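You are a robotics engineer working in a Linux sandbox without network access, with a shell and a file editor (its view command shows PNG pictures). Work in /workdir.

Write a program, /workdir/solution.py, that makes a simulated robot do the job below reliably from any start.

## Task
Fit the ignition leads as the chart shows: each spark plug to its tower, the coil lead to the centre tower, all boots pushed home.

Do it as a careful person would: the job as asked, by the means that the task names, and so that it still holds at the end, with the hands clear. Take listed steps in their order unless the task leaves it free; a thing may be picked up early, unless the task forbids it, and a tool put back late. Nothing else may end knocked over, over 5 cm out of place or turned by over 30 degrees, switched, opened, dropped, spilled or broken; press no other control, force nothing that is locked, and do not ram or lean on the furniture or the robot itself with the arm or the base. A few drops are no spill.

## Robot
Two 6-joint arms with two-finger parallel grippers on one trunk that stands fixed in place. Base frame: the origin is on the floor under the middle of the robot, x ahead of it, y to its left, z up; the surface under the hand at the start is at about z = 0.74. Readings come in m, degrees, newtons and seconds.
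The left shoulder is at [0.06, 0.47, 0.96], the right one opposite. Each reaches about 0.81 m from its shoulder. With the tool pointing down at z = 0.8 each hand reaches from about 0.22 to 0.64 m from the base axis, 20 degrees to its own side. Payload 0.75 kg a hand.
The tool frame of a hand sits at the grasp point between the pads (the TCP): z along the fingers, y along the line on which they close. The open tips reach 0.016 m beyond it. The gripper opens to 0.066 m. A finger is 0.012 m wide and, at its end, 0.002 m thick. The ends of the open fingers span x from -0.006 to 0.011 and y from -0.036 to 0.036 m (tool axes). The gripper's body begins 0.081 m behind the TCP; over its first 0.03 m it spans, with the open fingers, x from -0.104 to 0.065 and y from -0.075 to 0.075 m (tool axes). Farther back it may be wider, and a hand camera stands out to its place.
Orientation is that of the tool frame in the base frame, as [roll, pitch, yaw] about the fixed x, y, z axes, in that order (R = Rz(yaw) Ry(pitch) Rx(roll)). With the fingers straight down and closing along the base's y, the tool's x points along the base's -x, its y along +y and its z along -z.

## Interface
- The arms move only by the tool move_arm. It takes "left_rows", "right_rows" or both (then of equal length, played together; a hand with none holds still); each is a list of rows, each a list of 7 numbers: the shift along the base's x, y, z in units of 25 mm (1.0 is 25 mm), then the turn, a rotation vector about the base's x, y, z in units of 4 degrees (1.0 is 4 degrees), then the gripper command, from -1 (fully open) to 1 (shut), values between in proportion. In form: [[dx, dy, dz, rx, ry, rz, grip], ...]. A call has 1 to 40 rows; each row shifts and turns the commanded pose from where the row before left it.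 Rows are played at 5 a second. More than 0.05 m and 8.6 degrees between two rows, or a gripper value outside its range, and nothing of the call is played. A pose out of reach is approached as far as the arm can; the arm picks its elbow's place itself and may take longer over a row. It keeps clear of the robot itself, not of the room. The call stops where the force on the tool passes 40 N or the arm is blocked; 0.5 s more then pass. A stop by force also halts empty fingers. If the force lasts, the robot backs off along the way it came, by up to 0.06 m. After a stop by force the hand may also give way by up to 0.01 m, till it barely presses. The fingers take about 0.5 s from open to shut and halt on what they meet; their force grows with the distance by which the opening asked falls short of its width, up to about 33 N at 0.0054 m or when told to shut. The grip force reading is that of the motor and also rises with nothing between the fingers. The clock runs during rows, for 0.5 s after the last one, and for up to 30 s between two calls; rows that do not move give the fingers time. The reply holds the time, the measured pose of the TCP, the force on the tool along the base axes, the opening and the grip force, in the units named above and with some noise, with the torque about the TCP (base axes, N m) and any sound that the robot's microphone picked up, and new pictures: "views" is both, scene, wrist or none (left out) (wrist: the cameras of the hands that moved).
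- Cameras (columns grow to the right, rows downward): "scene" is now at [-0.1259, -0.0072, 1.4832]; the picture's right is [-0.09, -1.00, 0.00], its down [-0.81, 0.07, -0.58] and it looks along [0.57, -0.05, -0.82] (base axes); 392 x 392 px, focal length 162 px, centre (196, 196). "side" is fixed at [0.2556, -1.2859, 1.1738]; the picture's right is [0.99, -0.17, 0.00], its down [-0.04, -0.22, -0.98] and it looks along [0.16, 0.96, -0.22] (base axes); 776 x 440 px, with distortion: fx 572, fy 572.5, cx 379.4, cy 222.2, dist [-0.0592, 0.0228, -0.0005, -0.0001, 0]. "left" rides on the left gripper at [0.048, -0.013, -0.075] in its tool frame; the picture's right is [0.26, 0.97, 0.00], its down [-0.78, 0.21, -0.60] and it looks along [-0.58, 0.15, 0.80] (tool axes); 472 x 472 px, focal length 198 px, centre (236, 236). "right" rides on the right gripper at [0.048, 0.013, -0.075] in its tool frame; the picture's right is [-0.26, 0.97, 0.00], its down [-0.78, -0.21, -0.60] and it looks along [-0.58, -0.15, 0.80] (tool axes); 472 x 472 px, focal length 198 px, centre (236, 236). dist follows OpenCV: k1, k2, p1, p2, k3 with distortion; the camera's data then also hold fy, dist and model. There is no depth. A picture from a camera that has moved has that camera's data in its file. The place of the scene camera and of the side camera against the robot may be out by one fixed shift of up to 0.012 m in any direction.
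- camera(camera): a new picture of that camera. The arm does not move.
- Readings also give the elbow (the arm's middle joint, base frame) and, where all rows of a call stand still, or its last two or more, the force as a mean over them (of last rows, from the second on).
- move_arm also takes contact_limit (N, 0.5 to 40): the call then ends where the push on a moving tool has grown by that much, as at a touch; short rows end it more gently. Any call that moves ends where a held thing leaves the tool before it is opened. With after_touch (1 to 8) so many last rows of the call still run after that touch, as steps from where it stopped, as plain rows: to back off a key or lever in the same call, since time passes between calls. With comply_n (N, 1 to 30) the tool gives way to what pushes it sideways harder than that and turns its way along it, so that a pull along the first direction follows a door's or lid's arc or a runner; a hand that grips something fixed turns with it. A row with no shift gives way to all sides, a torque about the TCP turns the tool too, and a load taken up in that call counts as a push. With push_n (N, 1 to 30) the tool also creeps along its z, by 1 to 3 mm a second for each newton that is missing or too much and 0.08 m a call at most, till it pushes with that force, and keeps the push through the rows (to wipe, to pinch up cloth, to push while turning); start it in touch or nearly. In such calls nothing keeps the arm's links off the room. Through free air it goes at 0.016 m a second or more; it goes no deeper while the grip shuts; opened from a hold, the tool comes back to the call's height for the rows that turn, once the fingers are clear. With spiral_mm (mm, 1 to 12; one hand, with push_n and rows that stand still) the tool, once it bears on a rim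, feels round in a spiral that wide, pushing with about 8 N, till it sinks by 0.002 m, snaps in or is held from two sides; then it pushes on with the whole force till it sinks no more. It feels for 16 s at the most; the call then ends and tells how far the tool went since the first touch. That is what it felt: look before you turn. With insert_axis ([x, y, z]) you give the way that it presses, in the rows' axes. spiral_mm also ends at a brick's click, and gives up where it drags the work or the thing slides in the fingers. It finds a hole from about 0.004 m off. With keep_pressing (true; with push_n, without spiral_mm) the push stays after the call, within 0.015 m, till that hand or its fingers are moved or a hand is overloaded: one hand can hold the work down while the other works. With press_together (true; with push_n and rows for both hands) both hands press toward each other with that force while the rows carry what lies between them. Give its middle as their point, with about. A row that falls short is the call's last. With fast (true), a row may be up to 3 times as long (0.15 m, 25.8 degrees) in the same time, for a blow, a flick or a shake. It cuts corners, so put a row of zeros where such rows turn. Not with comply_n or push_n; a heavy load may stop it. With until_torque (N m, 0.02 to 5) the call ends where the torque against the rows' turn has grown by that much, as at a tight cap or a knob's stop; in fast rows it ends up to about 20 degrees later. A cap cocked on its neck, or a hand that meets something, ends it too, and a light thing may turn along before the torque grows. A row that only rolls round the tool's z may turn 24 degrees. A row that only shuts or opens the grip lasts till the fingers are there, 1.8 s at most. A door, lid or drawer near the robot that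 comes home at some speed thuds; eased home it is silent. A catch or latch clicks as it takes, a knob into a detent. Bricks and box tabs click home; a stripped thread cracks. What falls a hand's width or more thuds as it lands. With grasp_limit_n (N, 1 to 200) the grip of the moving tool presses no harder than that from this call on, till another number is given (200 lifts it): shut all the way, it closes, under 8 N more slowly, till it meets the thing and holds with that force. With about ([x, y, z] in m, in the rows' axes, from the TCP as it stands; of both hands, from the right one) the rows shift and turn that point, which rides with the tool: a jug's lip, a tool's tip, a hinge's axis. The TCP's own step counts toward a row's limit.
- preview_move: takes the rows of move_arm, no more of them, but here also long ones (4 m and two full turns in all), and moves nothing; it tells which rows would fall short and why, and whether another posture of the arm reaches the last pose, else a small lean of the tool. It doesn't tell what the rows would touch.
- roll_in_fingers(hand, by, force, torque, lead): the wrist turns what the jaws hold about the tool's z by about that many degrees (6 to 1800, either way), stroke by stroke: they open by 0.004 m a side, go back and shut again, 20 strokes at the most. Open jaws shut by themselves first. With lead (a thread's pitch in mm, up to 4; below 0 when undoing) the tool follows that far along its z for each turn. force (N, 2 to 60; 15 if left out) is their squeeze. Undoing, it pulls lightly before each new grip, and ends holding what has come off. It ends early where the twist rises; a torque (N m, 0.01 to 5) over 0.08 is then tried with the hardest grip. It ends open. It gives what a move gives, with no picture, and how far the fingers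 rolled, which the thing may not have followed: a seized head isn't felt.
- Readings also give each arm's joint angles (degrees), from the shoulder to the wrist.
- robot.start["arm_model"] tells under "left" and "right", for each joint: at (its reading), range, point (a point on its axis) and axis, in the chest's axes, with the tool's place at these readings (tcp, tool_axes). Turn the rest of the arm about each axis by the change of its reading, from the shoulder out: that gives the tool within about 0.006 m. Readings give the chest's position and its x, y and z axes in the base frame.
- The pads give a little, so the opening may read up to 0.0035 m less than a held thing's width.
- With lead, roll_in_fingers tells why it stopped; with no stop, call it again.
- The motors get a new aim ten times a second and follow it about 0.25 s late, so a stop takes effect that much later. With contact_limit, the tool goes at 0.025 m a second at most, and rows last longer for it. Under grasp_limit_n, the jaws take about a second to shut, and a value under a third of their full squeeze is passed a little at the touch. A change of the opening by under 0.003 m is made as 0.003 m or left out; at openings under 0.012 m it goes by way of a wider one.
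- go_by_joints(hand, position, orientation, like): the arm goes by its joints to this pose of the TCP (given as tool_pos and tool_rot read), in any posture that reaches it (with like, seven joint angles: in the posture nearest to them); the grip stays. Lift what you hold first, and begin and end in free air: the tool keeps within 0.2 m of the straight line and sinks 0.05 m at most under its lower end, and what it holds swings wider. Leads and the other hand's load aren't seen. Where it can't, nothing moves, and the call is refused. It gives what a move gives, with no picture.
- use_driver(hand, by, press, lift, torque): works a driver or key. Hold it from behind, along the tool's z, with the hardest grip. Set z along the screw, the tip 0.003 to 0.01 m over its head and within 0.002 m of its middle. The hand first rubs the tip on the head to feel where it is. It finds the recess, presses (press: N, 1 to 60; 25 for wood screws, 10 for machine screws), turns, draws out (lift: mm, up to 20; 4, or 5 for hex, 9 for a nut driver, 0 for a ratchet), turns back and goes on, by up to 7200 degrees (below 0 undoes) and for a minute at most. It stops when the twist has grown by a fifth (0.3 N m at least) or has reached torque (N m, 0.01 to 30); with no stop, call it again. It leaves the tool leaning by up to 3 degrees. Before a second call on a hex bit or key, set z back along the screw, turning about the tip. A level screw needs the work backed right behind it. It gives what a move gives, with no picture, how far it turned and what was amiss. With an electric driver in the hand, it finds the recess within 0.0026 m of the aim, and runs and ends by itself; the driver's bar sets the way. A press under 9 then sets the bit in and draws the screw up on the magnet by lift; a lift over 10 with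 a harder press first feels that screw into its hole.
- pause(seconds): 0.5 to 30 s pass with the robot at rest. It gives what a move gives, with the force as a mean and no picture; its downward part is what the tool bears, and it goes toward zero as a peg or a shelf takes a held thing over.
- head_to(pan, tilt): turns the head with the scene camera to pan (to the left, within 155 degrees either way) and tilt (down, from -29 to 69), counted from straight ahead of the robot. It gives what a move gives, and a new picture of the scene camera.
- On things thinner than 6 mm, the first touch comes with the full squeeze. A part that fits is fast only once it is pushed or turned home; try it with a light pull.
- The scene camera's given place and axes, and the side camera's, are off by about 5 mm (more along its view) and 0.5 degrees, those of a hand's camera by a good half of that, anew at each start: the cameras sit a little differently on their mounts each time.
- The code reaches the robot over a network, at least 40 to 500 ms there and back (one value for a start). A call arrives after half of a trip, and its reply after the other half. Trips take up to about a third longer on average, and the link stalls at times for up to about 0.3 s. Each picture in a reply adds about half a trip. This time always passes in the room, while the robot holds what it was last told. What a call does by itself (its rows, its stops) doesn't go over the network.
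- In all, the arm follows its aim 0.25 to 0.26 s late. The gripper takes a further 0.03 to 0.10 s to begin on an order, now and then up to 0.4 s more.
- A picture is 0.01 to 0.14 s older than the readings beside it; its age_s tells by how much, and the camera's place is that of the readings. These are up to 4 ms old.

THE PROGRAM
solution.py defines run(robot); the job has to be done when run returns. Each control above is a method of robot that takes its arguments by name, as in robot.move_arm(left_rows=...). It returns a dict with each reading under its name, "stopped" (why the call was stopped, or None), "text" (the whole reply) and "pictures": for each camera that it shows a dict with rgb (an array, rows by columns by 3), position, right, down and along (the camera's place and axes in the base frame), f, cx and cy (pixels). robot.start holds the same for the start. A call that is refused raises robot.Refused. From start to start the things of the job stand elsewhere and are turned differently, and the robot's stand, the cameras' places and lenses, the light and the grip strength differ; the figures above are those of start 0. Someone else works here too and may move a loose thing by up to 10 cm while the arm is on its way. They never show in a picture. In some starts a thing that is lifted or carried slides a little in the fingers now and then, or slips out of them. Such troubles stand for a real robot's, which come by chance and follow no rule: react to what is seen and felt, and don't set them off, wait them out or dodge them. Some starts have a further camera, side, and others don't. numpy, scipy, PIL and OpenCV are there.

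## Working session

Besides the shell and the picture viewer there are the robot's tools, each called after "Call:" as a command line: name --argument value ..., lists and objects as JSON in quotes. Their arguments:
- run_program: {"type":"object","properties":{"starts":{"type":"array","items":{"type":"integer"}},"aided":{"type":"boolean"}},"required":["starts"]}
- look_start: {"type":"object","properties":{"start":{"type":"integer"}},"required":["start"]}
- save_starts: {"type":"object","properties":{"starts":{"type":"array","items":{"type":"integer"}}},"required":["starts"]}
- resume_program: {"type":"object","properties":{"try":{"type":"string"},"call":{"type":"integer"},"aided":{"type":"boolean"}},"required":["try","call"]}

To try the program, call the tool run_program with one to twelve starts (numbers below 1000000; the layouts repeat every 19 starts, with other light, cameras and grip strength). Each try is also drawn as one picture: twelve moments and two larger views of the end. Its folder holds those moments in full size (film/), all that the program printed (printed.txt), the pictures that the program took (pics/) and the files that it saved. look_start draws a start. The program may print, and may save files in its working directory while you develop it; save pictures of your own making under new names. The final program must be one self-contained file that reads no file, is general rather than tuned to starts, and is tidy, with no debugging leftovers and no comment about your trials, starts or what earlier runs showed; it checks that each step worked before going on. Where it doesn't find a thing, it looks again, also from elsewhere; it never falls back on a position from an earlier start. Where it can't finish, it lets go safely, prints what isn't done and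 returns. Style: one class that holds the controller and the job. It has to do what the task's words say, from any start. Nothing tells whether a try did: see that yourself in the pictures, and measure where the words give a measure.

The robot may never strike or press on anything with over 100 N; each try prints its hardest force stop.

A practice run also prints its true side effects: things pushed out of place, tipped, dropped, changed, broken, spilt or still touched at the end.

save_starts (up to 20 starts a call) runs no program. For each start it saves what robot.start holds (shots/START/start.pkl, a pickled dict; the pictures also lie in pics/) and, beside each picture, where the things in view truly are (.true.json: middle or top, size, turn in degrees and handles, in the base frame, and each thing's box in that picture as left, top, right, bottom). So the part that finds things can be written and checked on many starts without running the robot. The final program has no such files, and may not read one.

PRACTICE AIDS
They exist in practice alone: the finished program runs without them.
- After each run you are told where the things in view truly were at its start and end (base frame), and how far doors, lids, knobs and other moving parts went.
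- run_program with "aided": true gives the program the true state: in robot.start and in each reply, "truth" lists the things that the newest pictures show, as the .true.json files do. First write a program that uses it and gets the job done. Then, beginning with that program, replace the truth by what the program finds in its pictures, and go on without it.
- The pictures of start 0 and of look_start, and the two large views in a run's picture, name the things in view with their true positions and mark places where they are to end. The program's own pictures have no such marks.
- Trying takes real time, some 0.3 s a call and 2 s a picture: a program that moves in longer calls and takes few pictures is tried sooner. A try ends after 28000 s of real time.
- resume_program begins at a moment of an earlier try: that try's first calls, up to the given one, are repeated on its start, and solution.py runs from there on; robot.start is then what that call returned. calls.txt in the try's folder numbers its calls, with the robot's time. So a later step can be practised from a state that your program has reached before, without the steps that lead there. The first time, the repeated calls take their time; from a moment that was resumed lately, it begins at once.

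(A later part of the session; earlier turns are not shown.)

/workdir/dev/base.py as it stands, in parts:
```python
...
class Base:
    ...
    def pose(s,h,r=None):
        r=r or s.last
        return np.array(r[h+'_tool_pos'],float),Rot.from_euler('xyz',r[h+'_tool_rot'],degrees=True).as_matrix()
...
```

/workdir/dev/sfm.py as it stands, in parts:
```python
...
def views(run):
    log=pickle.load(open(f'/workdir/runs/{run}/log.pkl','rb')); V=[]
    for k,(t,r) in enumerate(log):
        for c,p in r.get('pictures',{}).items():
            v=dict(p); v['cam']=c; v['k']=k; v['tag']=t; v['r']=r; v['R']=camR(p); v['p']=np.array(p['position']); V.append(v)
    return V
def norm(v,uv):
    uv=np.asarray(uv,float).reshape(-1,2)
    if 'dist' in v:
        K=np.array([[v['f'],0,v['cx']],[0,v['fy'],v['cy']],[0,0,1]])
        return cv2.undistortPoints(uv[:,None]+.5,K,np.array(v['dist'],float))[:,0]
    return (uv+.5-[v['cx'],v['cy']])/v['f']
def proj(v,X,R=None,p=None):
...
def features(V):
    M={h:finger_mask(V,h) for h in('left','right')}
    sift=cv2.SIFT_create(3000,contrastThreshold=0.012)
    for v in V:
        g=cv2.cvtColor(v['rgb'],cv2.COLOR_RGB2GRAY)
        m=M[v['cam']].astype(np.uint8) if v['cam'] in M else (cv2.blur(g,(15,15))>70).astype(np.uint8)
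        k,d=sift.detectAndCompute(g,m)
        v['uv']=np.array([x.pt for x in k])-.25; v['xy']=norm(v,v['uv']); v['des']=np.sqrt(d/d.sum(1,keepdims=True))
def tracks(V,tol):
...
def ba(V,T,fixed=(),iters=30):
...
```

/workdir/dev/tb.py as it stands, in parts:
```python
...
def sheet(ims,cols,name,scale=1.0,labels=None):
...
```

Call:
run_program --starts '[4,10]'

```text
start 4: the program ran to its end; ended at 44 s after 21 calls; force stops 0; side effects: none; picture: runs/003_start4/film.png
truly, at the start (base frame, m): plug lead middle [0.408, 0.13, 0.747]; plug boot middle [0.357, 0.395, 0.749], turned 9.0 degrees; tower boot middle [0.456, -0.127, 0.751], turned -178.0 degrees; plug lead middle [0.354, -0.013, 0.745]; plug boot middle [0.354, 0.257, 0.749], turned 0.0 degrees; tower boot middle [0.354, -0.275, 0.75], turned 180.0 degrees; plug lead middle [0.399, 0.095, 0.75]; plug boot middle [0.435, 0.362, 0.749], turned 172.0 degrees; tower boot middle [0.39, -0.167, 0.75], turned 180.0 degrees; plug lead middle [0.428, 0.005, 0.745]; plug boot middle [0.45, 0.273, 0.749], turned -3.0 degrees; tower boot middle [0.4, -0.255, 0.75], turned 178.0 degrees; coil lead middle [0.44, -0.405, 0.753]; tower boot middle [0.354, -0.363, 0.75], turned 89.0 degrees
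truly, at the end (base frame, m): plug lead middle [0.408, 0.13, 0.747]; plug boot middle [0.357, 0.395, 0.749], turned 9.0 degrees; tower boot middle [0.456, -0.127, 0.751], turned -178.0 degrees; plug lead middle [0.354, -0.013, 0.745]; plug boot middle [0.354, 0.257, 0.749], turned 0.0 degrees; tower boot middle [0.354, -0.275, 0.75], turned 180.0 degrees; plug lead middle [0.399, 0.095, 0.75]; plug boot middle [0.435, 0.362, 0.749], turned 172.0 degrees; tower boot middle [0.39, -0.167, 0.75], turned 180.0 degrees; plug lead middle [0.428, 0.005, 0.745]; plug boot middle [0.45, 0.273, 0.749], turned -3.0 degrees; tower boot middle [0.4, -0.255, 0.75], turned 178.0 degrees; coil lead middle [0.44, -0.405, 0.753]; tower boot middle [0.354, -0.363, 0.75], turned 89.0 degrees
n 0.066 None
go left t 14.7 err mm [ -6.2   5.3 -14.1] deg [1.  1.5 0. ] F [-0.1, 0.4, -3.4] open 0.066 None
go right t 14.7 err mm [-2.8  0.3  1.1] deg [ 0.1 -0.2 -0.1] F [-7.1, -3.9, -2.8] open 0.066 None
go left t 16.2 err mm [-0.7 -0.1 10.4] deg [-0.9 -0.4  0. ] F [0.4, -1.8, 3.1] open 0.066 None
go right t 16.2 err mm [ 0.1 -0.1 -9.5] deg [-0.6  1.1  0.1] F [7.2, 3.5, -0.7] open 0.066 None
go left t 17.9 err mm [-0.9  6.9  5. ] deg [-0.1 -0.  -0.1] F [-3.7, 5.4, 0.4] open 0.066 None
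go right t 17.9 err mm [ -1.9  -0.2 -12.2] deg [-0.7  1.4 -0.2] F [6.7, 3.9, -0.5] open 0.066 None
go left t 20.2 err mm [-2.5  4.1 -7.3] deg [ 0.7  0.3 -0.6] F [4.0, -5.2, -3.0] open 0.066 None
go right t 20.2 err mm [-0.3 -1.6 -6. ] deg [-0.5  0.5  0.2] F [4.6, 3.4, -2.0] open 0.066 None
go left t 22.6 err mm [-2.9  1.8 -5.6] deg [ 1.3  0.1 -0.9] F [4.2, -5.0, -2.8] open 0.066 None
go right t 22.6 err mm [-1.6 -4.3  2.8] deg [-1.1 -0.4  0.4] F [-3.8, -4.6, -0.1] open 0.066 None
go left t 24.8 err mm [-5.6  2.   6.6] deg [ 0.9 -0.4 -1.2] F [-4.5, 4.7, 0.5] open 0.066 None
go right t 24.8 err mm [-3.  -1.9  3.9] deg [-1.5  0.1  0.7] F [-2.4, -3.3, 0.8] open 0.066 None
go left t 26.5 err mm [-3.3  2.1  8.1] deg [ 0.9 -0.1 -0.7] F [-5.8, 3.9, 0.9] open 0.066 None
go right t 26.5 err mm [-4.9 -3.7 -7.4] deg [-2.2  1.   0.2] F [4.7, 4.6, -2.2] open 0.066 None
go left t 31.4 err mm [-6.   2.3 -4.9] deg [-0.7  2.3 -0.2] F [-0.9, 0.0, -3.7] open 0.066 None
go right t 31.4 err mm [-4.7 -1.3 -8.2] deg [ 0.4  1.7 -0.2] F [-0.4, 0.0, -3.1] open 0.066 None
go left t 33.5 err mm [1.2 3.1 9.2] deg [-0.9  1.   0.1] F [2.1, -0.4, 2.7] open 0.066 None
go right t 33.5 err mm [ 2.4 -1.   7. ] deg [ 1.1  0.3 -0.3] F [1.2, 0.2, 2.4] open 0.066 None
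go left t 36.2 err mm [-0.7  5.5  3.8] deg [-0.5  0.4  0.5] F [-7.2, 7.5, -2.5] open 0.066 None
go right t 36.2 err mm [-1.2 -2.6  1. ] deg [ 0.4  0.5 -0.2] F [-7.8, -6.5, -1.5] open 0.066 None
go left t 38.3 err mm [ 1.6  0.5 -9. ] deg [0.5 1.7 0.1] F [6.5, -6.7, 2.6] open 0.066 None
go right t 38.3 err mm [ 3.  -0.9 -9.1] deg [-0.8  1.2  0. ] F [5.4, 4.5, -0.6] open 0.066 None
go left t 40.4 err mm [-0.9 -1.7 -2.9] deg [ 0.2  0.9 -0.3] F [5.2, -5.2, 1.5] open 0.066 None
go right t 40.4 err mm [ 0.1  0.1 -3.3] deg [-0.3  0.9  0.4] F [4.7, 4.4, 1.5] open 0.066 None
go left t 42.8 err mm [ 1.5 -0.8  5.8] deg [-0.9  0.  -0.2] F [5.8, -1.2, 1.1] open 0.066 None
go right t 42.8 err mm [0.6 1.7 3.4] deg [ 0.7 -0.1  0.1] F [4.7, 0.3, 1.0] open 0.066 None

start 10: the program ran to its end; ended at 51 s after 21 calls; force stops 0; side effects: none; picture: runs/003_start10/film.png
truly, at the start (base frame, m): plug lead middle [0.326, 0.088, 0.745]; plug boot middle [0.34, 0.358, 0.749], turned -3.0 degrees; tower boot middle [0.311, -0.173, 0.75], turned 177.0 degrees; plug lead middle [0.354, -0.013, 0.745]; plug boot middle [0.354, 0.257, 0.749], turned 0.0 degrees; tower boot middle [0.354, -0.275, 0.75], turned -180.0 degrees; plug lead middle [0.38, 0.104, 0.749]; plug boot middle [0.437, 0.344, 0.749], turned 7.0 degrees; tower boot middle [0.203, -0.05, 0.705], turned -55.0 degrees; plug lead middle [0.359, -0.011, 0.754]; plug boot middle [0.387, 0.252, 0.749], turned 164.0 degrees; tower boot middle [0.408, -0.264, 0.751], turned -171.0 degrees; coil lead middle [0.439, -0.386, 0.753]; tower boot middle [0.374, -0.327, 0.75], turned 88.0 degrees
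truly, at the end (base frame, m): plug lead middle [0.326, 0.088, 0.745]; plug boot middle [0.34, 0.358, 0.749], turned -3.0 degrees; tower boot middle [0.311, -0.173, 0.75], turned 177.0 degrees; plug lead middle [0.354, -0.013, 0.745]; plug boot middle [0.354, 0.257, 0.749], turned 0.0 degrees; tower boot middle [0.354, -0.275, 0.75], turned -180.0 degrees; plug lead middle [0.38, 0.104, 0.749]; plug boot middle [0.437, 0.344, 0.749], turned 7.0 degrees; tower boot middle [0.203, -0.05, 0.705], turned -55.0 degrees; plug lead middle [0.359, -0.011, 0.754]; plug boot middle [0.387, 0.252, 0.749], turned 164.0 degrees; tower boot middle [0.408, -0.264, 0.751], turned -171.0 degrees; coil lead middle [0.439, -0.386, 0.753]; tower boot middle [0.374, -0.327, 0.75], turned 88.0 degrees
 mm [ -4.2   4.8 -16.5] deg [ 1.1  1.5 -0. ] F [0.6, -1.3, -3.4] open 0.0659 None
go right t 17.0 err mm [-1.8 -1.4  1.5] deg [ 0.3 -0.2  0. ] F [-5.2, -2.8, -1.1] open 0.0659 None
go left t 18.9 err mm [ 0.7 -0.6  7.6] deg [-0.8 -0.3  0. ] F [0.8, -1.7, 2.8] open 0.0659 None
go right t 18.9 err mm [ -1.6  -3.3 -12. ] deg [-0.7  1.4  0.1] F [6.4, 2.9, -0.1] open 0.0659 None
go left t 20.9 err mm [-1.   5.1  1.7] deg [-0.1 -0.1 -0.2] F [-3.6, 5.7, 0.1] open 0.0659 None
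go right t 20.9 err mm [ -3.1  -1.6 -11.5] deg [-0.4  1.7 -0.3] F [5.8, 3.2, -0.1] open 0.0659 None
go left t 23.5 err mm [-1.7  3.  -9.8] deg [ 1.   0.5 -0.4] F [4.6, -4.3, -2.2] open 0.0659 None
go right t 23.5 err mm [-1.8 -2.9 -6.3] deg [-0.7  0.7  0.2] F [3.2, 3.0, -0.2] open 0.0659 None
go left t 26.2 err mm [-3.3  2.2 -7.5] deg [ 1.8  0.3 -0.5] F [1.8, -3.1, -2.5] open 0.0659 None
go right t 26.2 err mm [-1.2 -2.8  4.3] deg [-0.9 -0.5  0.6] F [-2.6, -3.9, 0.6] open 0.0659 None
go left t 28.6 err mm [-3.2  1.1  4.4] deg [ 1.1 -0.3 -1. ] F [-3.7, 4.5, 1.0] open 0.0659 None
go right t 28.6 err mm [-2.4 -2.5  3.8] deg [-1.1 -0.2  0.9] F [-3.7, -4.1, 0.5] open 0.0659 None
go left t 30.7 err mm [-6.   1.2  6.3] deg [ 1.1 -0.  -0.4] F [-4.6, 2.3, 1.9] open 0.0659 None
go right t 30.7 err mm [-4.  -4.1 -5.4] deg [-2.   0.8  0.3] F [2.3, 3.7, -1.8] open 0.0659 None
go left t 36.0 err mm [-5.2  0.4 -6.5] deg [-0.6  2.1  0. ] F [-2.2, 0.8, -2.4] open 0.0659 None
go right t 36.0 err mm [-4.2 -0.5 -4.3] deg [ 0.4  1.7 -0. ] F [-0.6, -0.3, -2.6] open 0.0659 None
go left t 38.4 err mm [0.8 0.6 8.6] deg [-1.1  0.6  0.2] F [1.1, 0.5, 2.4] open 0.0659 None
go right t 38.4 err mm [ 0.6 -1.4  6.8] deg [ 0.8  1.1 -0.3] F [1.2, -1.2, 2.2] open 0.0659 None
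go left t 41.5 err mm [0.3 4.  2. ] deg [-0.8  0.2  0.2] F [-8.0, 6.8, -2.1] open 0.0659 None
go right t 41.5 err mm [ 0.  -2.   1.1] deg [ 0.6  0.5 -0.3] F [-6.5, -4.6, -1.7] open 0.0659 None
go left t 43.9 err mm [  2.7  -0.5 -10.8] deg [0.8 1.5 0.4] F [5.7, -8.0, 1.9] open 0.0659 None
go right t 43.9 err mm [ 1.5 -1.3 -8.1] deg [-0.7  1.4 -0. ] F [5.0, 4.5, 2.5] open 0.0659 None
go left t 46.4 err mm [-0.3 -1.6 -5.6] deg [ 0.4  0.8 -0.3] F [5.3, -6.0, 2.2] open 0.0659 None
go right t 46.4 err mm [-0.1  1.  -4.1] deg [-0.4  0.9  0.3] F [4.1, 3.8, 1.8] open 0.0659 None
go left t 49.0 err mm [ 2.9 -2.7  6.7] deg [-0.7 -0.1 -0.2] F [3.6, -1.9, 0.3] open 0.0659 None
go right t 49.0 err mm [1.9 2.3 5.3] deg [ 0.6 -0.1  0. ] F [3.3, 0.9, 0.6] open 0.0659 None
```

```bash
cd /workdir/dev; cat >> sfm.py <<'EOF'

def joints(model,q):
    "axes and points of six joints in base frame at readings q"
    R=np.eye(3); t=np.zeros(3); A=[];P=[]
    for j in (0,1,3,4,5,6):
        a=np.array(model['axis'][j],float); a/=np.linalg.norm(a); p=np.array(model['point'][j])
        A.append(R@a); P.append(R@p+t+[0,0,.96])
        Q=Rot.from_rotvec(a*np.radians(q[j]-model['at'][j])).as_matrix()
        t=R@(p-Q@p)+t; R=R@Q
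    return np.array(A),np.array(P),R@np.array(model['tcp'])+t+[0,0,.96]
EOF
cat > r3.py <<'EOF'
from sfm import *
import sys
np.set_printoptions(precision=1,suppress=True,linewidth=170)
for run in sys.argv[1:]:
    V=[v for v in views(run) if v['cam']!='scene' or v['tag']=='head']; features(V)
    for tol in (.12,.015):
        T=[[(i,V[i]['xy'][q]) for i,q in t] for t in tracks(V,tol)]
        X,e,vi,ti=ba(V,T)
    print(len(T),np.median(e))
    for i,v in enumerate(V): v['n']=((vi==i)&(e<1)).sum(); del v['des']
    pickle.dump((V,T),open(f'V_{run}.pkl','wb'))
EOF
cat > r4.py <<'EOF'
from sfm import *
import sys
np.set_printoptions(precision=2,suppress=True,linewidth=170)
V,T=pickle.load(open(f'V_{sys.argv[1]}.pkl','rb'))
am=V[0]['r']['arm_model']
for h in ('left','right'):
    print(h)
    for v in V:
        if v['cam']!=h: continue
        q=v['r'][h+'_joint angles']; A,P,tcp=joints(am[h],q)
        J=np.vstack([np.cross(A,v['p0']-P).T,A.T])
        d=np.r_[v['p']-v['p0'],Rot.from_matrix(v['R']@v['R0'].T).as_rotvec()]
        print(f"{v['n']:4d}",np.array(q)[[0,1,3,4,5,6]].round(),'d',(d[:3]*1000).round(1),np.degrees(d[3:]).round(1),'dq',np.degrees(np.linalg.solve(J,d)))
EOF
time python3 r3.py 003_start4 003_start10; python3 r4.py 003_start4
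```

```text
1806 0.2198069900085758
1700 0.20845898564178092
left
 208 [61. 23. 59.  0. 99. 61.] d [4.  2.4 6. ] [ 0.2  2.7 -2.2] dq [-1.11  1.35 -2.85  2.25  2.94 -3.04]
 229 [45.  6. 95.  0. 80. 45.] d [4.1 0.4 4.9] [-0.5  2.6 -1.7] dq [-1.09  1.23 -2.1   2.22  2.37 -3.14]
 185 [42. 10. 97.  1. 72. 22.] d [3.8 1.1 4.2] [-0.6  2.5 -1.4] dq [-1.03  0.95 -1.75  2.26  2.27 -3.08]
 203 [ 52.  18. 102. -14.  43.  40.] d [3.5 2.  1.5] [ 0.6  2.1 -0.6] dq [-0.98  0.67 -1.35  3.04  1.89 -3.74]
 126 [ 39.  13. 118.  12.  30.  21.] d [ 4.  -0.2  2.9] [-0.2  1.9 -0.8] dq [-0.88  0.77 -1.68  2.78  2.66 -3.29]
 189 [ 47.  20. 105.   5.  34.  35.] d [3.7 0.8 2.7] [ 0.1  1.9 -0.8] dq [-0.91  0.66 -1.58  3.03  2.54 -3.56]
 130 [ 47.  23. 106.   6.  29.  35.] d [3.3 0.8 2.7] [ 0.2  1.9 -0.7] dq [-0.84  0.53 -1.47  3.11  2.57 -3.59]
 136 [ 47.  22. 105.   5.  34.  36.] d [3.3 0.5 2.7] [ 0.1  2.  -0.8] dq [-0.83  0.63 -1.54  2.94  2.52 -3.41]
 200 [ 47.  19. 103.   4.  39.  36.] d [3.6 0.7 2.9] [ 0.1  2.  -0.9] dq [-0.92  0.71 -1.63  2.91  2.52 -3.43]
 175 [ 47.  20. 104.   5.  34.  36.] d [3.7 0.9 2.5] [ 0.2  1.9 -0.9] dq [-0.92  0.68 -1.56  3.03  2.48 -3.56]
 119 [52. 28. 92.  7. 36. 40.] d [3.6 1.2 3. ] [ 0.3  1.9 -1. ] dq [-0.86  0.61 -1.61  2.94  2.66 -3.38]
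  44 [ 58.  26.  96. -24.  56.  90.] d [3.6 0.6 1.5] [ 0.9  2.5 -0.4] dq [-0.93  0.81 -1.82  2.69  2.03 -3.68]
  25 [ 52.  24. 101. -21.  66. 121.] d [0.5 5.6 0.7] [ 0.3 -0.3 -0.1] dq [-0.4  -0.68  1.   -0.59 -0.31 -0.1 ]
  26 [ 48.  29.  99. -22.  76. 146.] d [ 0.3 -1.9 -0.5] [0.2 0.1 0.3] dq [ 0.14  0.39 -0.59  0.21  0.49  0.17]
  26 [ 39.  34.  92. -24.  76. 139.] d [-0.8 -3.8 -0.2] [-0.1  0.   0.6] dq [ 0.41  0.33 -0.58  0.5   0.54  0.64]
  65 [ 18.  12. 108.   2.  63. -23.] d [ 5.1 -0.1  2.6] [-1.5  2.1 -1. ] dq [-0.74  1.21 -2.05  2.19  2.42 -2.77]
   7 [ 20.  16. 112.  12.  46. -58.] d [2.3 0.6 1.1] [-1.   1.5 -0.8] dq [-0.67  0.53 -1.05  1.87  1.97 -2.31]
  37 [ 40.  42.  53.   4. 104.  10.] d [5.5 0.8 5.7] [-1.3  2.8 -1.8] dq [-0.68  1.85 -3.83  1.96  3.51 -2.55]
 149 [50. 25. 69.  4. 97. 20.] d [5.1 2.7 6.2] [-0.8  2.8 -1.9] dq [-1.04  1.03 -2.25  2.07  2.68 -2.97]
 251 [45.  6. 95.  1. 80. 45.] d [4.4 0.2 5.2] [-0.5  2.7 -1.6] dq [-1.1   1.28 -2.22  2.25  2.47 -3.12]
 115 [ 14. -30. 129.   1.  81.  14.] d [ 5.6 -2.   4.1] [-1.6  2.  -1.7] dq [-0.78  2.05 -1.76  2.11  1.34 -2.78]
right
 424 [41.  9. 84.  0. 88. 41.] d [-1.9 -1.3 -4.2] [-1.5 -4.8  4.2] dq [ 1.66 -0.96  1.24 -4.32 -2.89 -2.35]
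 403 [ 39.   0. 102.   0.  78.  39.] d [-1.8 -2.5 -3.2] [-1.6 -4.7  5. ] dq [ 1.79 -0.97  0.93 -4.3  -2.56 -2.28]
 436 [35. 16. 87.  0. 77. 35.] d [-2.6 -2.4 -3.9] [-2.  -4.4  5.1] dq [ 1.51 -1.05  1.49 -4.25 -2.93 -2.58]
 371 [35. 18. 92. -6. 61. 37.] d [-3.  -1.5 -2.7] [-2.3 -4.3  5.9] dq [ 1.56 -1.    1.58 -4.35 -3.07 -2.51]
 148 [ 28.  15. 105.   2.  47.  -3.] d [-1.2 -2.2 -1.9] [-2.6 -4.2  6.3] dq [ 1.53 -1.04  1.58 -4.14 -2.99 -2.8 ]
 408 [32. 26. 83.  0. 72. 32.] d [-3.6 -2.7 -4.7] [-2.2 -4.3  5.5] dq [ 1.44 -1.17  2.02 -4.3  -3.36 -2.7 ]
 260 [33. 25. 89.  0. 67. 33.] d [-4.  -2.4 -4.7] [-1.8 -4.2  5.9] dq [ 1.53 -1.04  1.85 -4.26 -3.32 -2.63]
 414 [32. 26. 83.  0. 71. 32.] d [-3.9 -2.6 -4.9] [-2.1 -4.3  5.5] dq [ 1.46 -1.18  2.09 -4.27 -3.43 -2.68]
 419 [31. 28. 75.  0. 77. 31.] d [-3.4 -2.1 -4.9] [-2.3 -4.3  5.1] dq [ 1.44 -1.24  2.2  -4.31 -3.44 -2.67]
 321 [32. 28. 81.  0. 72. 32.] d [-3.8 -2.5 -4.7] [-2.1 -4.3  5.5] dq [ 1.47 -1.18  2.09 -4.3  -3.43 -2.68]
 188 [24. 23. 92. 21. 60. 15.] d [-5.9 -3.2 -8. ] [-2.9 -4.9  5. ] dq [ 1.39 -1.12  2.   -4.17 -3.42 -3.11]
 196 [ 41.  13. 113. -24.  47.  76.] d [-6.5  1.6 -0.4] [-1.6 -3.3  7.4] dq [ 1.91 -0.92  1.42 -4.61 -2.79 -1.98]
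  59 [ 51.  22. 101. -22.  66. 121.] d [-9.   5.1  0.8] [-0.7 -3.   7.1] dq [ 2.09 -0.84  1.32 -4.26 -2.62 -2.  ]
  19 [ 52.  36.  87. -19.  83. 148.] d [-8.6  6.3 -0.5] [-0.5 -2.3  6.8] dq [ 2.03 -0.8   1.79 -4.13 -2.87 -1.98]
  15 [ 43.  36.  92. -23.  77. 143.] d [-8.6  8.   0.6] [-0.8 -1.8  7.1] dq [ 2.14 -0.86  1.69 -4.07 -2.55 -1.95]
 160 [ 18.  12. 108.   1.  62. -22.] d [-0.1 -4.7 -2. ] [-2.8 -3.4  6.3] dq [ 1.42 -1.17  1.71 -4.31 -2.89 -2.76]
  16 [ 21.  16. 112.  12.  45. -57.] d [ 1.2 -2.  -0.3] [-2.6 -3.7  6.6] dq [ 1.45 -0.98  1.49 -3.91 -2.61 -3.23]
 215 [ 37.  34.  62.  -0. 103.  -3.] d [-2.1 -0.3 -4.7] [-1.  -3.8  4.3] dq [ 1.46 -1.27  2.29 -3.96 -3.45 -2.53]
 303 [45. 16. 83.  3. 92. 15.] d [-1.3 -0.5 -4.3] [-0.5 -4.4  4.5] dq [ 1.66 -0.84  1.08 -3.97 -2.86 -2.39]
 420 [ 39.  -0. 102.   0.  79.  38.] d [-2.  -2.8 -3.6] [-1.6 -4.6  5. ] dq [ 1.77 -1.03  1.08 -4.27 -2.67 -2.31]
 199 [  6. -31. 130.   1.  82.   6.] d [-2.8 -8.6 -1.5] [-4.3 -3.1  4.6] dq [ 1.69 -1.73  0.69 -4.68 -1.55 -2.26]
real	0m22.903s
user	0m43.095s
sys	0m0.310s
```

```bash
cd /workdir/dev; cat >> sfm.py <<'EOF'

def grav(A,P,tcp):
    "gravity torque about each joint from rough link masses"
    pts=[(P[1]+P[2])/2+0*P[2],(P[2]+P[4])/2,P[4]+(tcp-P[4])*.4]; m=[.8,.9,.75]; first=[2,3,6]
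    return np.array([sum(np.dot(A[j],np.cross(c-P[j],[0,0,-9.81*w])) for c,w,f in zip(pts,m,first) if j<f) for j in range(6)])
def kin_pose(v,th):
    "th: offsets 6, sag 6, play 6, mount 6"
    A,P,tcp=v['kin']; g=v['g']
    dq=th[:6]+th[6:12]*g+th[12:18]*np.tanh(g/.05)
    R=v['R0']@Rot.from_rotvec(th[21:24]).as_matrix(); p=v['p0']+v['R0']@th[18:21]
    for j in range(5,-1,-1):
        Q=Rot.from_rotvec(A[j]*dq[j]).as_matrix(); R=Q@R; p=Q@(p-P[j])+P[j]
    return R,p
def kba(V,T,sig,eps=(.0005,.15),fixed=(),iters=12):
    from scipy.linalg import block_diag
    am=V[0]['r']['arm_model']; fixed=dict(fixed)
    for v in V:
        if v['cam'] in am: v['kin']=joints(am[v['cam']],v['r'][v['cam']+'_joint angles']); v['g']=grav(*v['kin'])
    th={h:np.zeros(24) for h in am}; o={'left':0,'right':24}
    X=[]
    for t in T:
        A=np.eye(3)*1e-9;b=np.zeros(3)
        for i,xy in t:
            d=V[i]['R']@np.r_[xy,1]; d/=np.linalg.norm(d); M=np.eye(3)-np.outer(d,d);A+=M;b+=M@V[i]['p']
        X.append(np.linalg.solve(A,b))
    X=np.array(X)
    ti=np.array([k for k,t in enumerate(T) for _ in t]); vi=np.array([i for t in T for i,_ in t]); xy=np.array([x for t in T for _,x in t])
    F=np.array([v['f'] for v in V])[vi]; nv=len(V)
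    def diff(a,b): return np.r_[a[1]-b[1],Rot.from_matrix(a[0]@b[0].T).as_rotvec()]
    for it in range(iters):
        R=np.array([v['R'] for v in V])[vi]; p=np.array([v['p'] for v in V])[vi]
        d=X[ti]-p; c=np.einsum('nji,nj->ni',R,d); z=np.maximum(c[:,2],.02)
        r=(c[:,:2]/z[:,None]-xy)*F[:,None]
        e=np.linalg.norm(r,axis=1); sc=max(0.5,3*0.7**it); w=(c[:,2]>.03)/(1+(e/sc)**2)/0.35**2
        Jc=np.zeros((len(z),2,3)); Jc[:,0,0]=Jc[:,1,1]=F/z; Jc[:,:,2]=-c[:,:2]/z[:,None]**2*F[:,None]
        JX=np.einsum('nak,njk->naj',Jc,R)
        Jv=np.concatenate([-JX,np.cross(JX,d[:,None,:])],2)
        U=np.zeros((nv,6,6)); np.add.at(U,vi,np.einsum('n,nai,naj->nij',w,Jv,Jv)); gv=np.zeros((nv,6)); np.add.at(gv,vi,np.einsum('n,nai,na->ni',w,Jv,r))
        W=np.zeros((len(T),nv,6,3)); np.add.at(W,(ti,vi),np.einsum('n,nai,naj->nij',w,Jv,JX))
        C=np.tile(np.eye(3)*1.,(len(T),1,1)); np.add.at(C,ti,np.einsum('n,nai,naj->nij',w,JX,JX)); gx=np.zeros((len(T),3)); np.add.at(gx,ti,np.einsum('n,nai,na->ni',w,JX,r))
        for k,(x0,sg) in fixed.items():
            iw=1/np.broadcast_to(np.array(sg,float),3)**2; C[k]+=np.diag(iw); gx[k]+=(X[k]-x0)*iw
        Ci=np.linalg.inv(C); W=W.reshape(len(T),nv*6,3); WC=W@Ci
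        N=nv*6; S=np.zeros((N+48,N+48)); g=np.zeros(N+48)
        S[:N,:N]=block_diag(*U)-WC.transpose(1,0,2).reshape(N,-1)@W.transpose(1,0,2).reshape(N,-1).T
        g[:N]=gv.ravel()-np.einsum('tij,tj->i',WC,gx)
        for i,v in enumerate(V):
            J=np.zeros((6,N+48)); J[:,6*i:6*i+6]=np.eye(6)
            if v['cam'] in am:
                h=v['cam']; k=kin_pose(v,th[h]); s=np.r_[[eps[0]]*3,[np.radians(eps[1])]*3]
                for j in range(24): J[:,N+o[h]+j]=-diff(kin_pose(v,th[h]+1e-5*np.eye(24)[j]),k)/1e-5
            else: k=(v['R0'],v['p0']); s=np.r_[[.008]*3,[.01]*3]
            v['eps']=diff((v['R'],v['p']),k); J/=s[:,None]; S+=J.T@J; g+=J.T@(v['eps']/s)
        for h in am:
            I=N+o[h]+np.arange(24); S[I,I]+=1/sig**2; g[I]+=th[h]/sig**2
        dv=-np.linalg.solve(S,g)
        X=X-np.einsum('tij,tj->ti',Ci,gx+np.einsum('tij,i->tj',W,dv[:N]))
        for v,q in zip(V,dv[:N].reshape(-1,6)): v['p']=v['p']+q[:3]; v['R']=Rot.from_rotvec(q[3:]).as_matrix()@v['R']
        for h in am: th[h]=th[h]+dv[N+o[h]:N+o[h]+24]
    return X,e,vi,ti,th,np.sqrt(np.diag(np.linalg.inv(S))[N:])
EOF
cat > r5.py <<'EOF'
from sfm import *
import sys
np.set_printoptions(precision=2,suppress=True,linewidth=170)
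for run in sys.argv[1:]:
  for name,sag,play in (('offs',1e-6,1e-6),('sag',.01,1e-6),('sag+play',.01,.005)):
    V,T=pickle.load(open(f'V_{run}.pkl','rb'))
    sig=np.r_[[.05]*6,[sag]*6,[play]*6,[.003]*3,[.006]*3]
    X,e,vi,ti,th,sd=kba(V,T,sig)
    print(run,name,'cost',np.log1p((e/.5)**2).sum().round(),np.median(e))
    for k,h in enumerate(('left','right')):
        E=np.array([v['eps'] for v in V if v['cam']==h and v['n']>100]); t=th[h]
        print(' ',h,'eps',E[:,:3].std(0)*1000,np.degrees(E[:,3:].std(0)),'off',np.degrees(t[:6]),'sag',np.degrees(t[6:12]),'play',np.degrees(t[12:18]),'mount',t[18:21]*1000,np.degrees(t[21:]))
    print('  sd',np.degrees(sd[24:42]),sd[42:45]*1000)
  pickle.dump((V,T,X,th),open(f'K_{run}.pkl','wb'))
EOF
time python3 r5.py 003_start4 003_start10
```

```text
003_start4 offs cost 6525.0 0.2208925850049431
  left eps [0.16 0.14 0.14] [0.04 0.02 0.02] off [-1.27 -0.15 -0.09  1.88  1.47 -1.83] sag [ 0. -0. -0. -0.  0.  0.] play [ 0. -0. -0. -0.  0.  0.] mount [-1.26 -1.48 -3.1 ] [-0.15  0.04  0.08]
  right eps [0.15 0.16 0.19] [0.05 0.06 0.03] off [ 2.16 -0.   -0.16 -4.63 -2.71 -3.06] sag [ 0.  0. -0.  0. -0. -0.] play [ 0. -0. -0.  0. -0. -0.] mount [-0.68 -0.03  0.81] [-0.17  0.23  0.12]
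  sd [0.08 0.1  0.14 0.07 0.12 0.35 0.   0.   0.   0.   0.   0.   0.   0.   0.   0.   0.   0.  ] [0.39 0.49 0.5 ]
003_start4 sag cost 6524.0 0.22063087645025314
  left eps [0.15 0.16 0.15] [0.04 0.02 0.02] off [-1.24 -0.15  0.08  1.89  1.49 -1.84] sag [ 0.   -0.   -0.06 -0.15  0.05  0.  ] play [ 0. -0.  0. -0.  0.  0.] mount [-1.2  -1.45 -3.1 ] [-0.12  0.05  0.08]
  right eps [0.16 0.18 0.18] [0.05 0.04 0.02] off [ 2.14 -0.21  0.2  -4.66 -2.67 -3.04] sag [ 0.    0.02 -0.1   0.3  -0.11 -0.  ] play [ 0. -0.  0.  0.  0. -0.] mount [-0.71 -0.16  0.69] [-0.15  0.24  0.13]
  sd [0.09 0.19 0.31 0.07 0.12 0.35 0.57 0.02 0.09 0.39 0.31 0.57 0.   0.   0.   0.   0.   0.  ] [0.4  0.52 0.56]
003_start4 sag+play cost 6524.0 0.2206425073044217
  left eps [0.15 0.16 0.15] [0.04 0.02 0.02] off [-1.24 -0.14  0.08  1.88  1.48 -1.84] sag [ 0.   -0.   -0.06 -0.04 -0.    0.  ] play [ 0.   -0.    0.   -0.03  0.01  0.  ] mount [-1.2  -1.45 -3.11] [-0.11  0.05  0.09]
  right eps [0.17 0.18 0.18] [0.05 0.04 0.02] off [ 2.13 -0.21  0.18 -4.65 -2.66 -3.04] sag [ 0.    0.02 -0.09  0.13 -0.17 -0.  ] play [ 0.   -0.    0.    0.05  0.02 -0.  ] mount [-0.7  -0.19  0.74] [-0.16  0.24  0.13]
  sd [0.09 0.34 0.42 0.07 0.12 0.35 0.57 0.02 0.09 0.52 0.46 0.57 0.29 0.29 0.29 0.09 0.08 0.29] [0.4  0.53 0.58]
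003_start10 offs cost 5747.0 0.2105100946796173
  left eps [0.16 0.22 0.17] [0.02 0.02 0.02] off [-0.27  0.47  0.03 -0.98  0.97  1.12] sag [ 0. -0. -0. -0. -0.  0.] play [ 0.  0.  0. -0. -0.  0.] mount [-2.49  0.37  1.54] [-0.09 -0.21 -0.14]
  right eps [0.18 0.2  0.14] [0.05 0.03 0.03] off [ 0.67  0.52 -0.45 -0.51 -1.22  1.34] sag [ 0.  0.  0.  0. -0.  0.] play [ 0.  0. -0.  0. -0.  0.] mount [-0.58 -4.19  5.5 ] [ 0.49 -0.08 -0.03]
  sd [0.08 0.11 0.16 0.07 0.13 0.35 0.   0.   0.   0.   0.   0.   0.   0.   0.   0.   0.   0.  ] [0.42 0.5  0.54]
003_start10 sag cost 5747.0 0.21065647644553967
  left eps [0.14 0.22 0.16] [0.03 0.02 0.02] off [-0.25  0.62 -0.01 -0.97  0.96  1.1 ] sag [ 0.   -0.02 -0.01 -0.06 -0.05  0.  ] play [ 0.  0. -0. -0. -0.  0.] mount [-2.45  0.45  1.57] [-0.08 -0.22 -0.15]
  right eps [0.17 0.19 0.12] [0.05 0.03 0.03] off [ 0.64  0.39 -0.46 -0.52 -1.23  1.36] sag [ 0.    0.02  0.02  0.31 -0.13  0.  ] play [ 0.  0. -0.  0.  0.  0.] mount [-0.54 -4.23  5.41] [ 0.49 -0.07 -0.03]
  sd [0.09 0.19 0.33 0.07 0.13 0.35 0.57 0.02 0.09 0.4  0.32 0.57 0.   0.   0.   0.   0.   0.  ] [0.43 0.54 0.6 ]
003_start10 sag+play cost 5747.0 0.21081069571288502
  left eps [0.14 0.22 0.16] [0.02 0.02 0.02] off [-0.24  0.62 -0.01 -0.97  0.96  1.1 ] sag [ 0.   -0.02 -0.01 -0.05 -0.02  0.  ] play [ 0.    0.01 -0.   -0.   -0.01  0.  ] mount [-2.45  0.45  1.58] [-0.08 -0.22 -0.15]
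  right eps [0.18 0.2  0.12] [0.06 0.03 0.03] off [ 0.64  0.38 -0.49 -0.51 -1.22  1.36] sag [ 0.    0.02  0.04  0.07 -0.12  0.  ] play [ 0.    0.   -0.    0.07  0.01  0.  ] mount [-0.51 -4.27  5.48] [ 0.47 -0.06 -0.02]
  sd [0.09 0.34 0.44 0.07 0.13 0.35 0.57 0.02 0.1  0.52 0.46 0.57 0.29 0.29 0.29 0.09 0.08 0.29] [0.43 0.55 0.61]
real	0m10.447s
user	0m19.930s
sys	0m0.287s
```

```bash
cd /workdir
cd dev; cat > r6.py <<'EOF'
from sfm import *
np.set_printoptions(precision=1,suppress=True,linewidth=170)
V,T,X,th=pickle.load(open('K_003_start4.pkl','rb'))
m=(abs(X[:,2]-.74)<.01)&(X[:,0]>.28)&(X[:,0]<.48)&(abs(X[:,1])<.5)
print(np.percentile(X[m,2],[10,25,50,75,90])*1000)
def plane(v,o,ex,ey,w,h,res):
    G=np.array(o)+np.arange(w)[None,:,None]*res*np.array(ex)+np.arange(h)[:,None,None]*res*np.array(ey)
    uv=proj(v,G).astype(np.float32); uv[((G-v['p'])@v['R'][:,2])<0]=-1
    return cv2.remap(v['rgb'],uv[...,0],uv[...,1],cv2.INTER_CUBIC)
if __name__=='__main__':
    L=[i for i,v in enumerate(V) if v['cam']=='left']; print(L)
    sheet([cv2.rotate(V[L[k]]['rgb'],cv2.ROTATE_180) for k in (2,4,8,10,15,18)],3,'a',labels=[L[k] for k in (2,4,8,10,15,18)])
EOF
python3 r6.py
```

```text
[739.5 740.6 741.6 743.9 746.9]
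[1, 4, 6, 8, 10, 12, 14, 16, 18, 20, 22, 24, 26, 28, 30, 32, 34, 36, 38, 40, 42]
```

View /workdir/v/a.png

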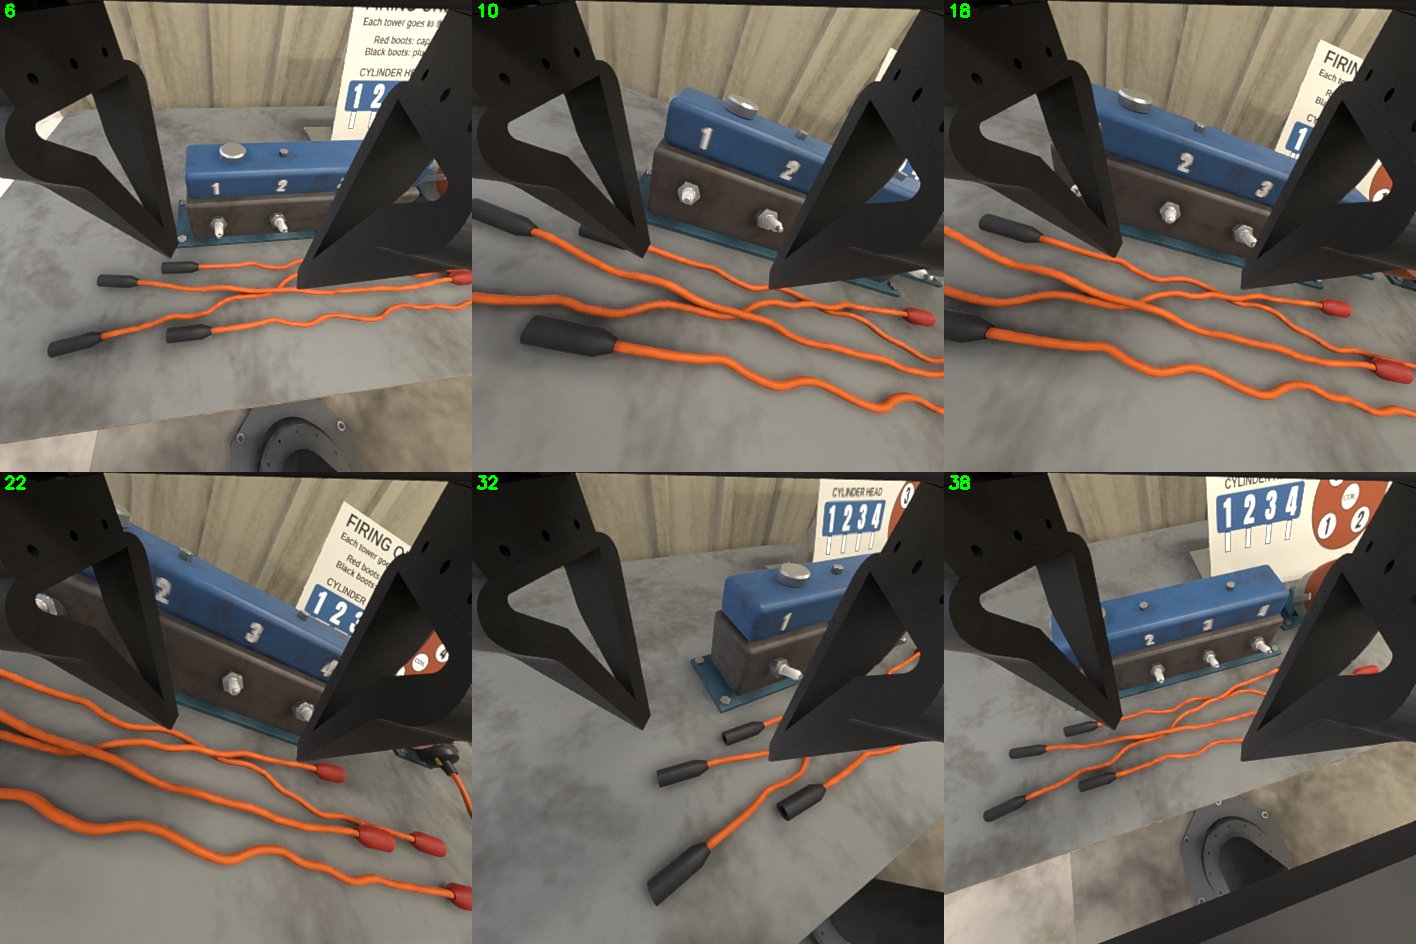

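```bash
cd /workdir/dev; cat > r7.py <<'EOF'
from r6 import *
def T3(**o):
    A=np.zeros((3,3));b=np.zeros(3)
    for k,(x,y) in o.items():
        v=V[int(k[1:])]; d=v['R']@np.r_[norm(v,(471-x%472,471-y%472))[0],1]; d/=np.linalg.norm(d); M=np.eye(3)-np.outer(d,d);A+=M;b+=M@v['p']
    return np.linalg.solve(A,b)*1000
print('tip2',T3(v6=(284,231),v10=(780,229),v18=(1170,217),v38=(1160,684)))
print('hex2',T3(v6=(279,222),v10=(768,219),v18=(1170,211),v38=(1158,671)))
print('tip3',T3(v18=(1254,243),v22=(233,688),v38=(1218,668)))
print('tip1',T3(v6=(219,237),v10=(688,197),v32=(800,678)))
print('bolt',T3(v6=(182,238),v32=(726,700)))
print('n2',T3(v6=(281,186),v10=(789,172),v18=(1185,162),v38=(1149,639)))
print('n1',T3(v6=(215,189),v10=(705,138),v32=(786,622)))
print('n3',T3(v18=(1264,189),v22=(254,633),v38=(1208,625)))
print('oil',T3(v6=(232,149),v10=(742,102),v32=(793,569)))
EOF
python3 r7.py
```

```text
[739.5 740.6 741.6 743.9 746.9]
tip2 [453.4 124.4 823.7]
hex2 [484.9 122.5 807.6]
tip3 [451.6  36.3 827.1]
tip1 [457.5 212.6 818.1]
bolt [500.  275.2 755.6]
n2 [511.  122.8 853.3]
n1 [507.2 213.4 855.3]
n3 [510.   32.7 855.1]
oil [547.6 188.6 887. ]
```

```bash
cd /workdir/dev; cat > r8.py <<'EOF'
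from r6 import *
import pickle
def grid(im,step):
    im=im.copy()
    for k in range(0,im.shape[1],step): im[::4,k]=(0,255,0) if k%(5*step) else (255,255,0)
    for k in range(0,im.shape[0],step): im[k,::4]=(0,255,0) if k%(5*step) else (255,255,0)
    return im
# side view plane y=const through plug 4 (start 4): origin x=.43,z=.87, 10 px per mm -> 8
ims=[]
for i,y in ((3,-.057),(32,.213),(15,-.057),(13,-.057),(31,-.057),(34,.213)):
    print(i,V[i]['cam'],V[i]['p']*1000)
    ims.append(grid(plane(V[i],[.43,y,.85],[1,0,0],[0,0,-1],500,350,.0002),50))
sheet(ims,3,'a')
EOF
python3 r8.py
```

```text
[739.5 740.6 741.6 743.9 746.9]
3 right [ 284.  -234.5 1066.5]
32 left [368.7 379.6 975.4]
15 right [ 406.3 -204.2  980.7]
13 right [ 391.5 -205.7  954.6]
31 right [ 379.6 -372.1  966.1]
34 left [387.5 363.7 916.6]
```

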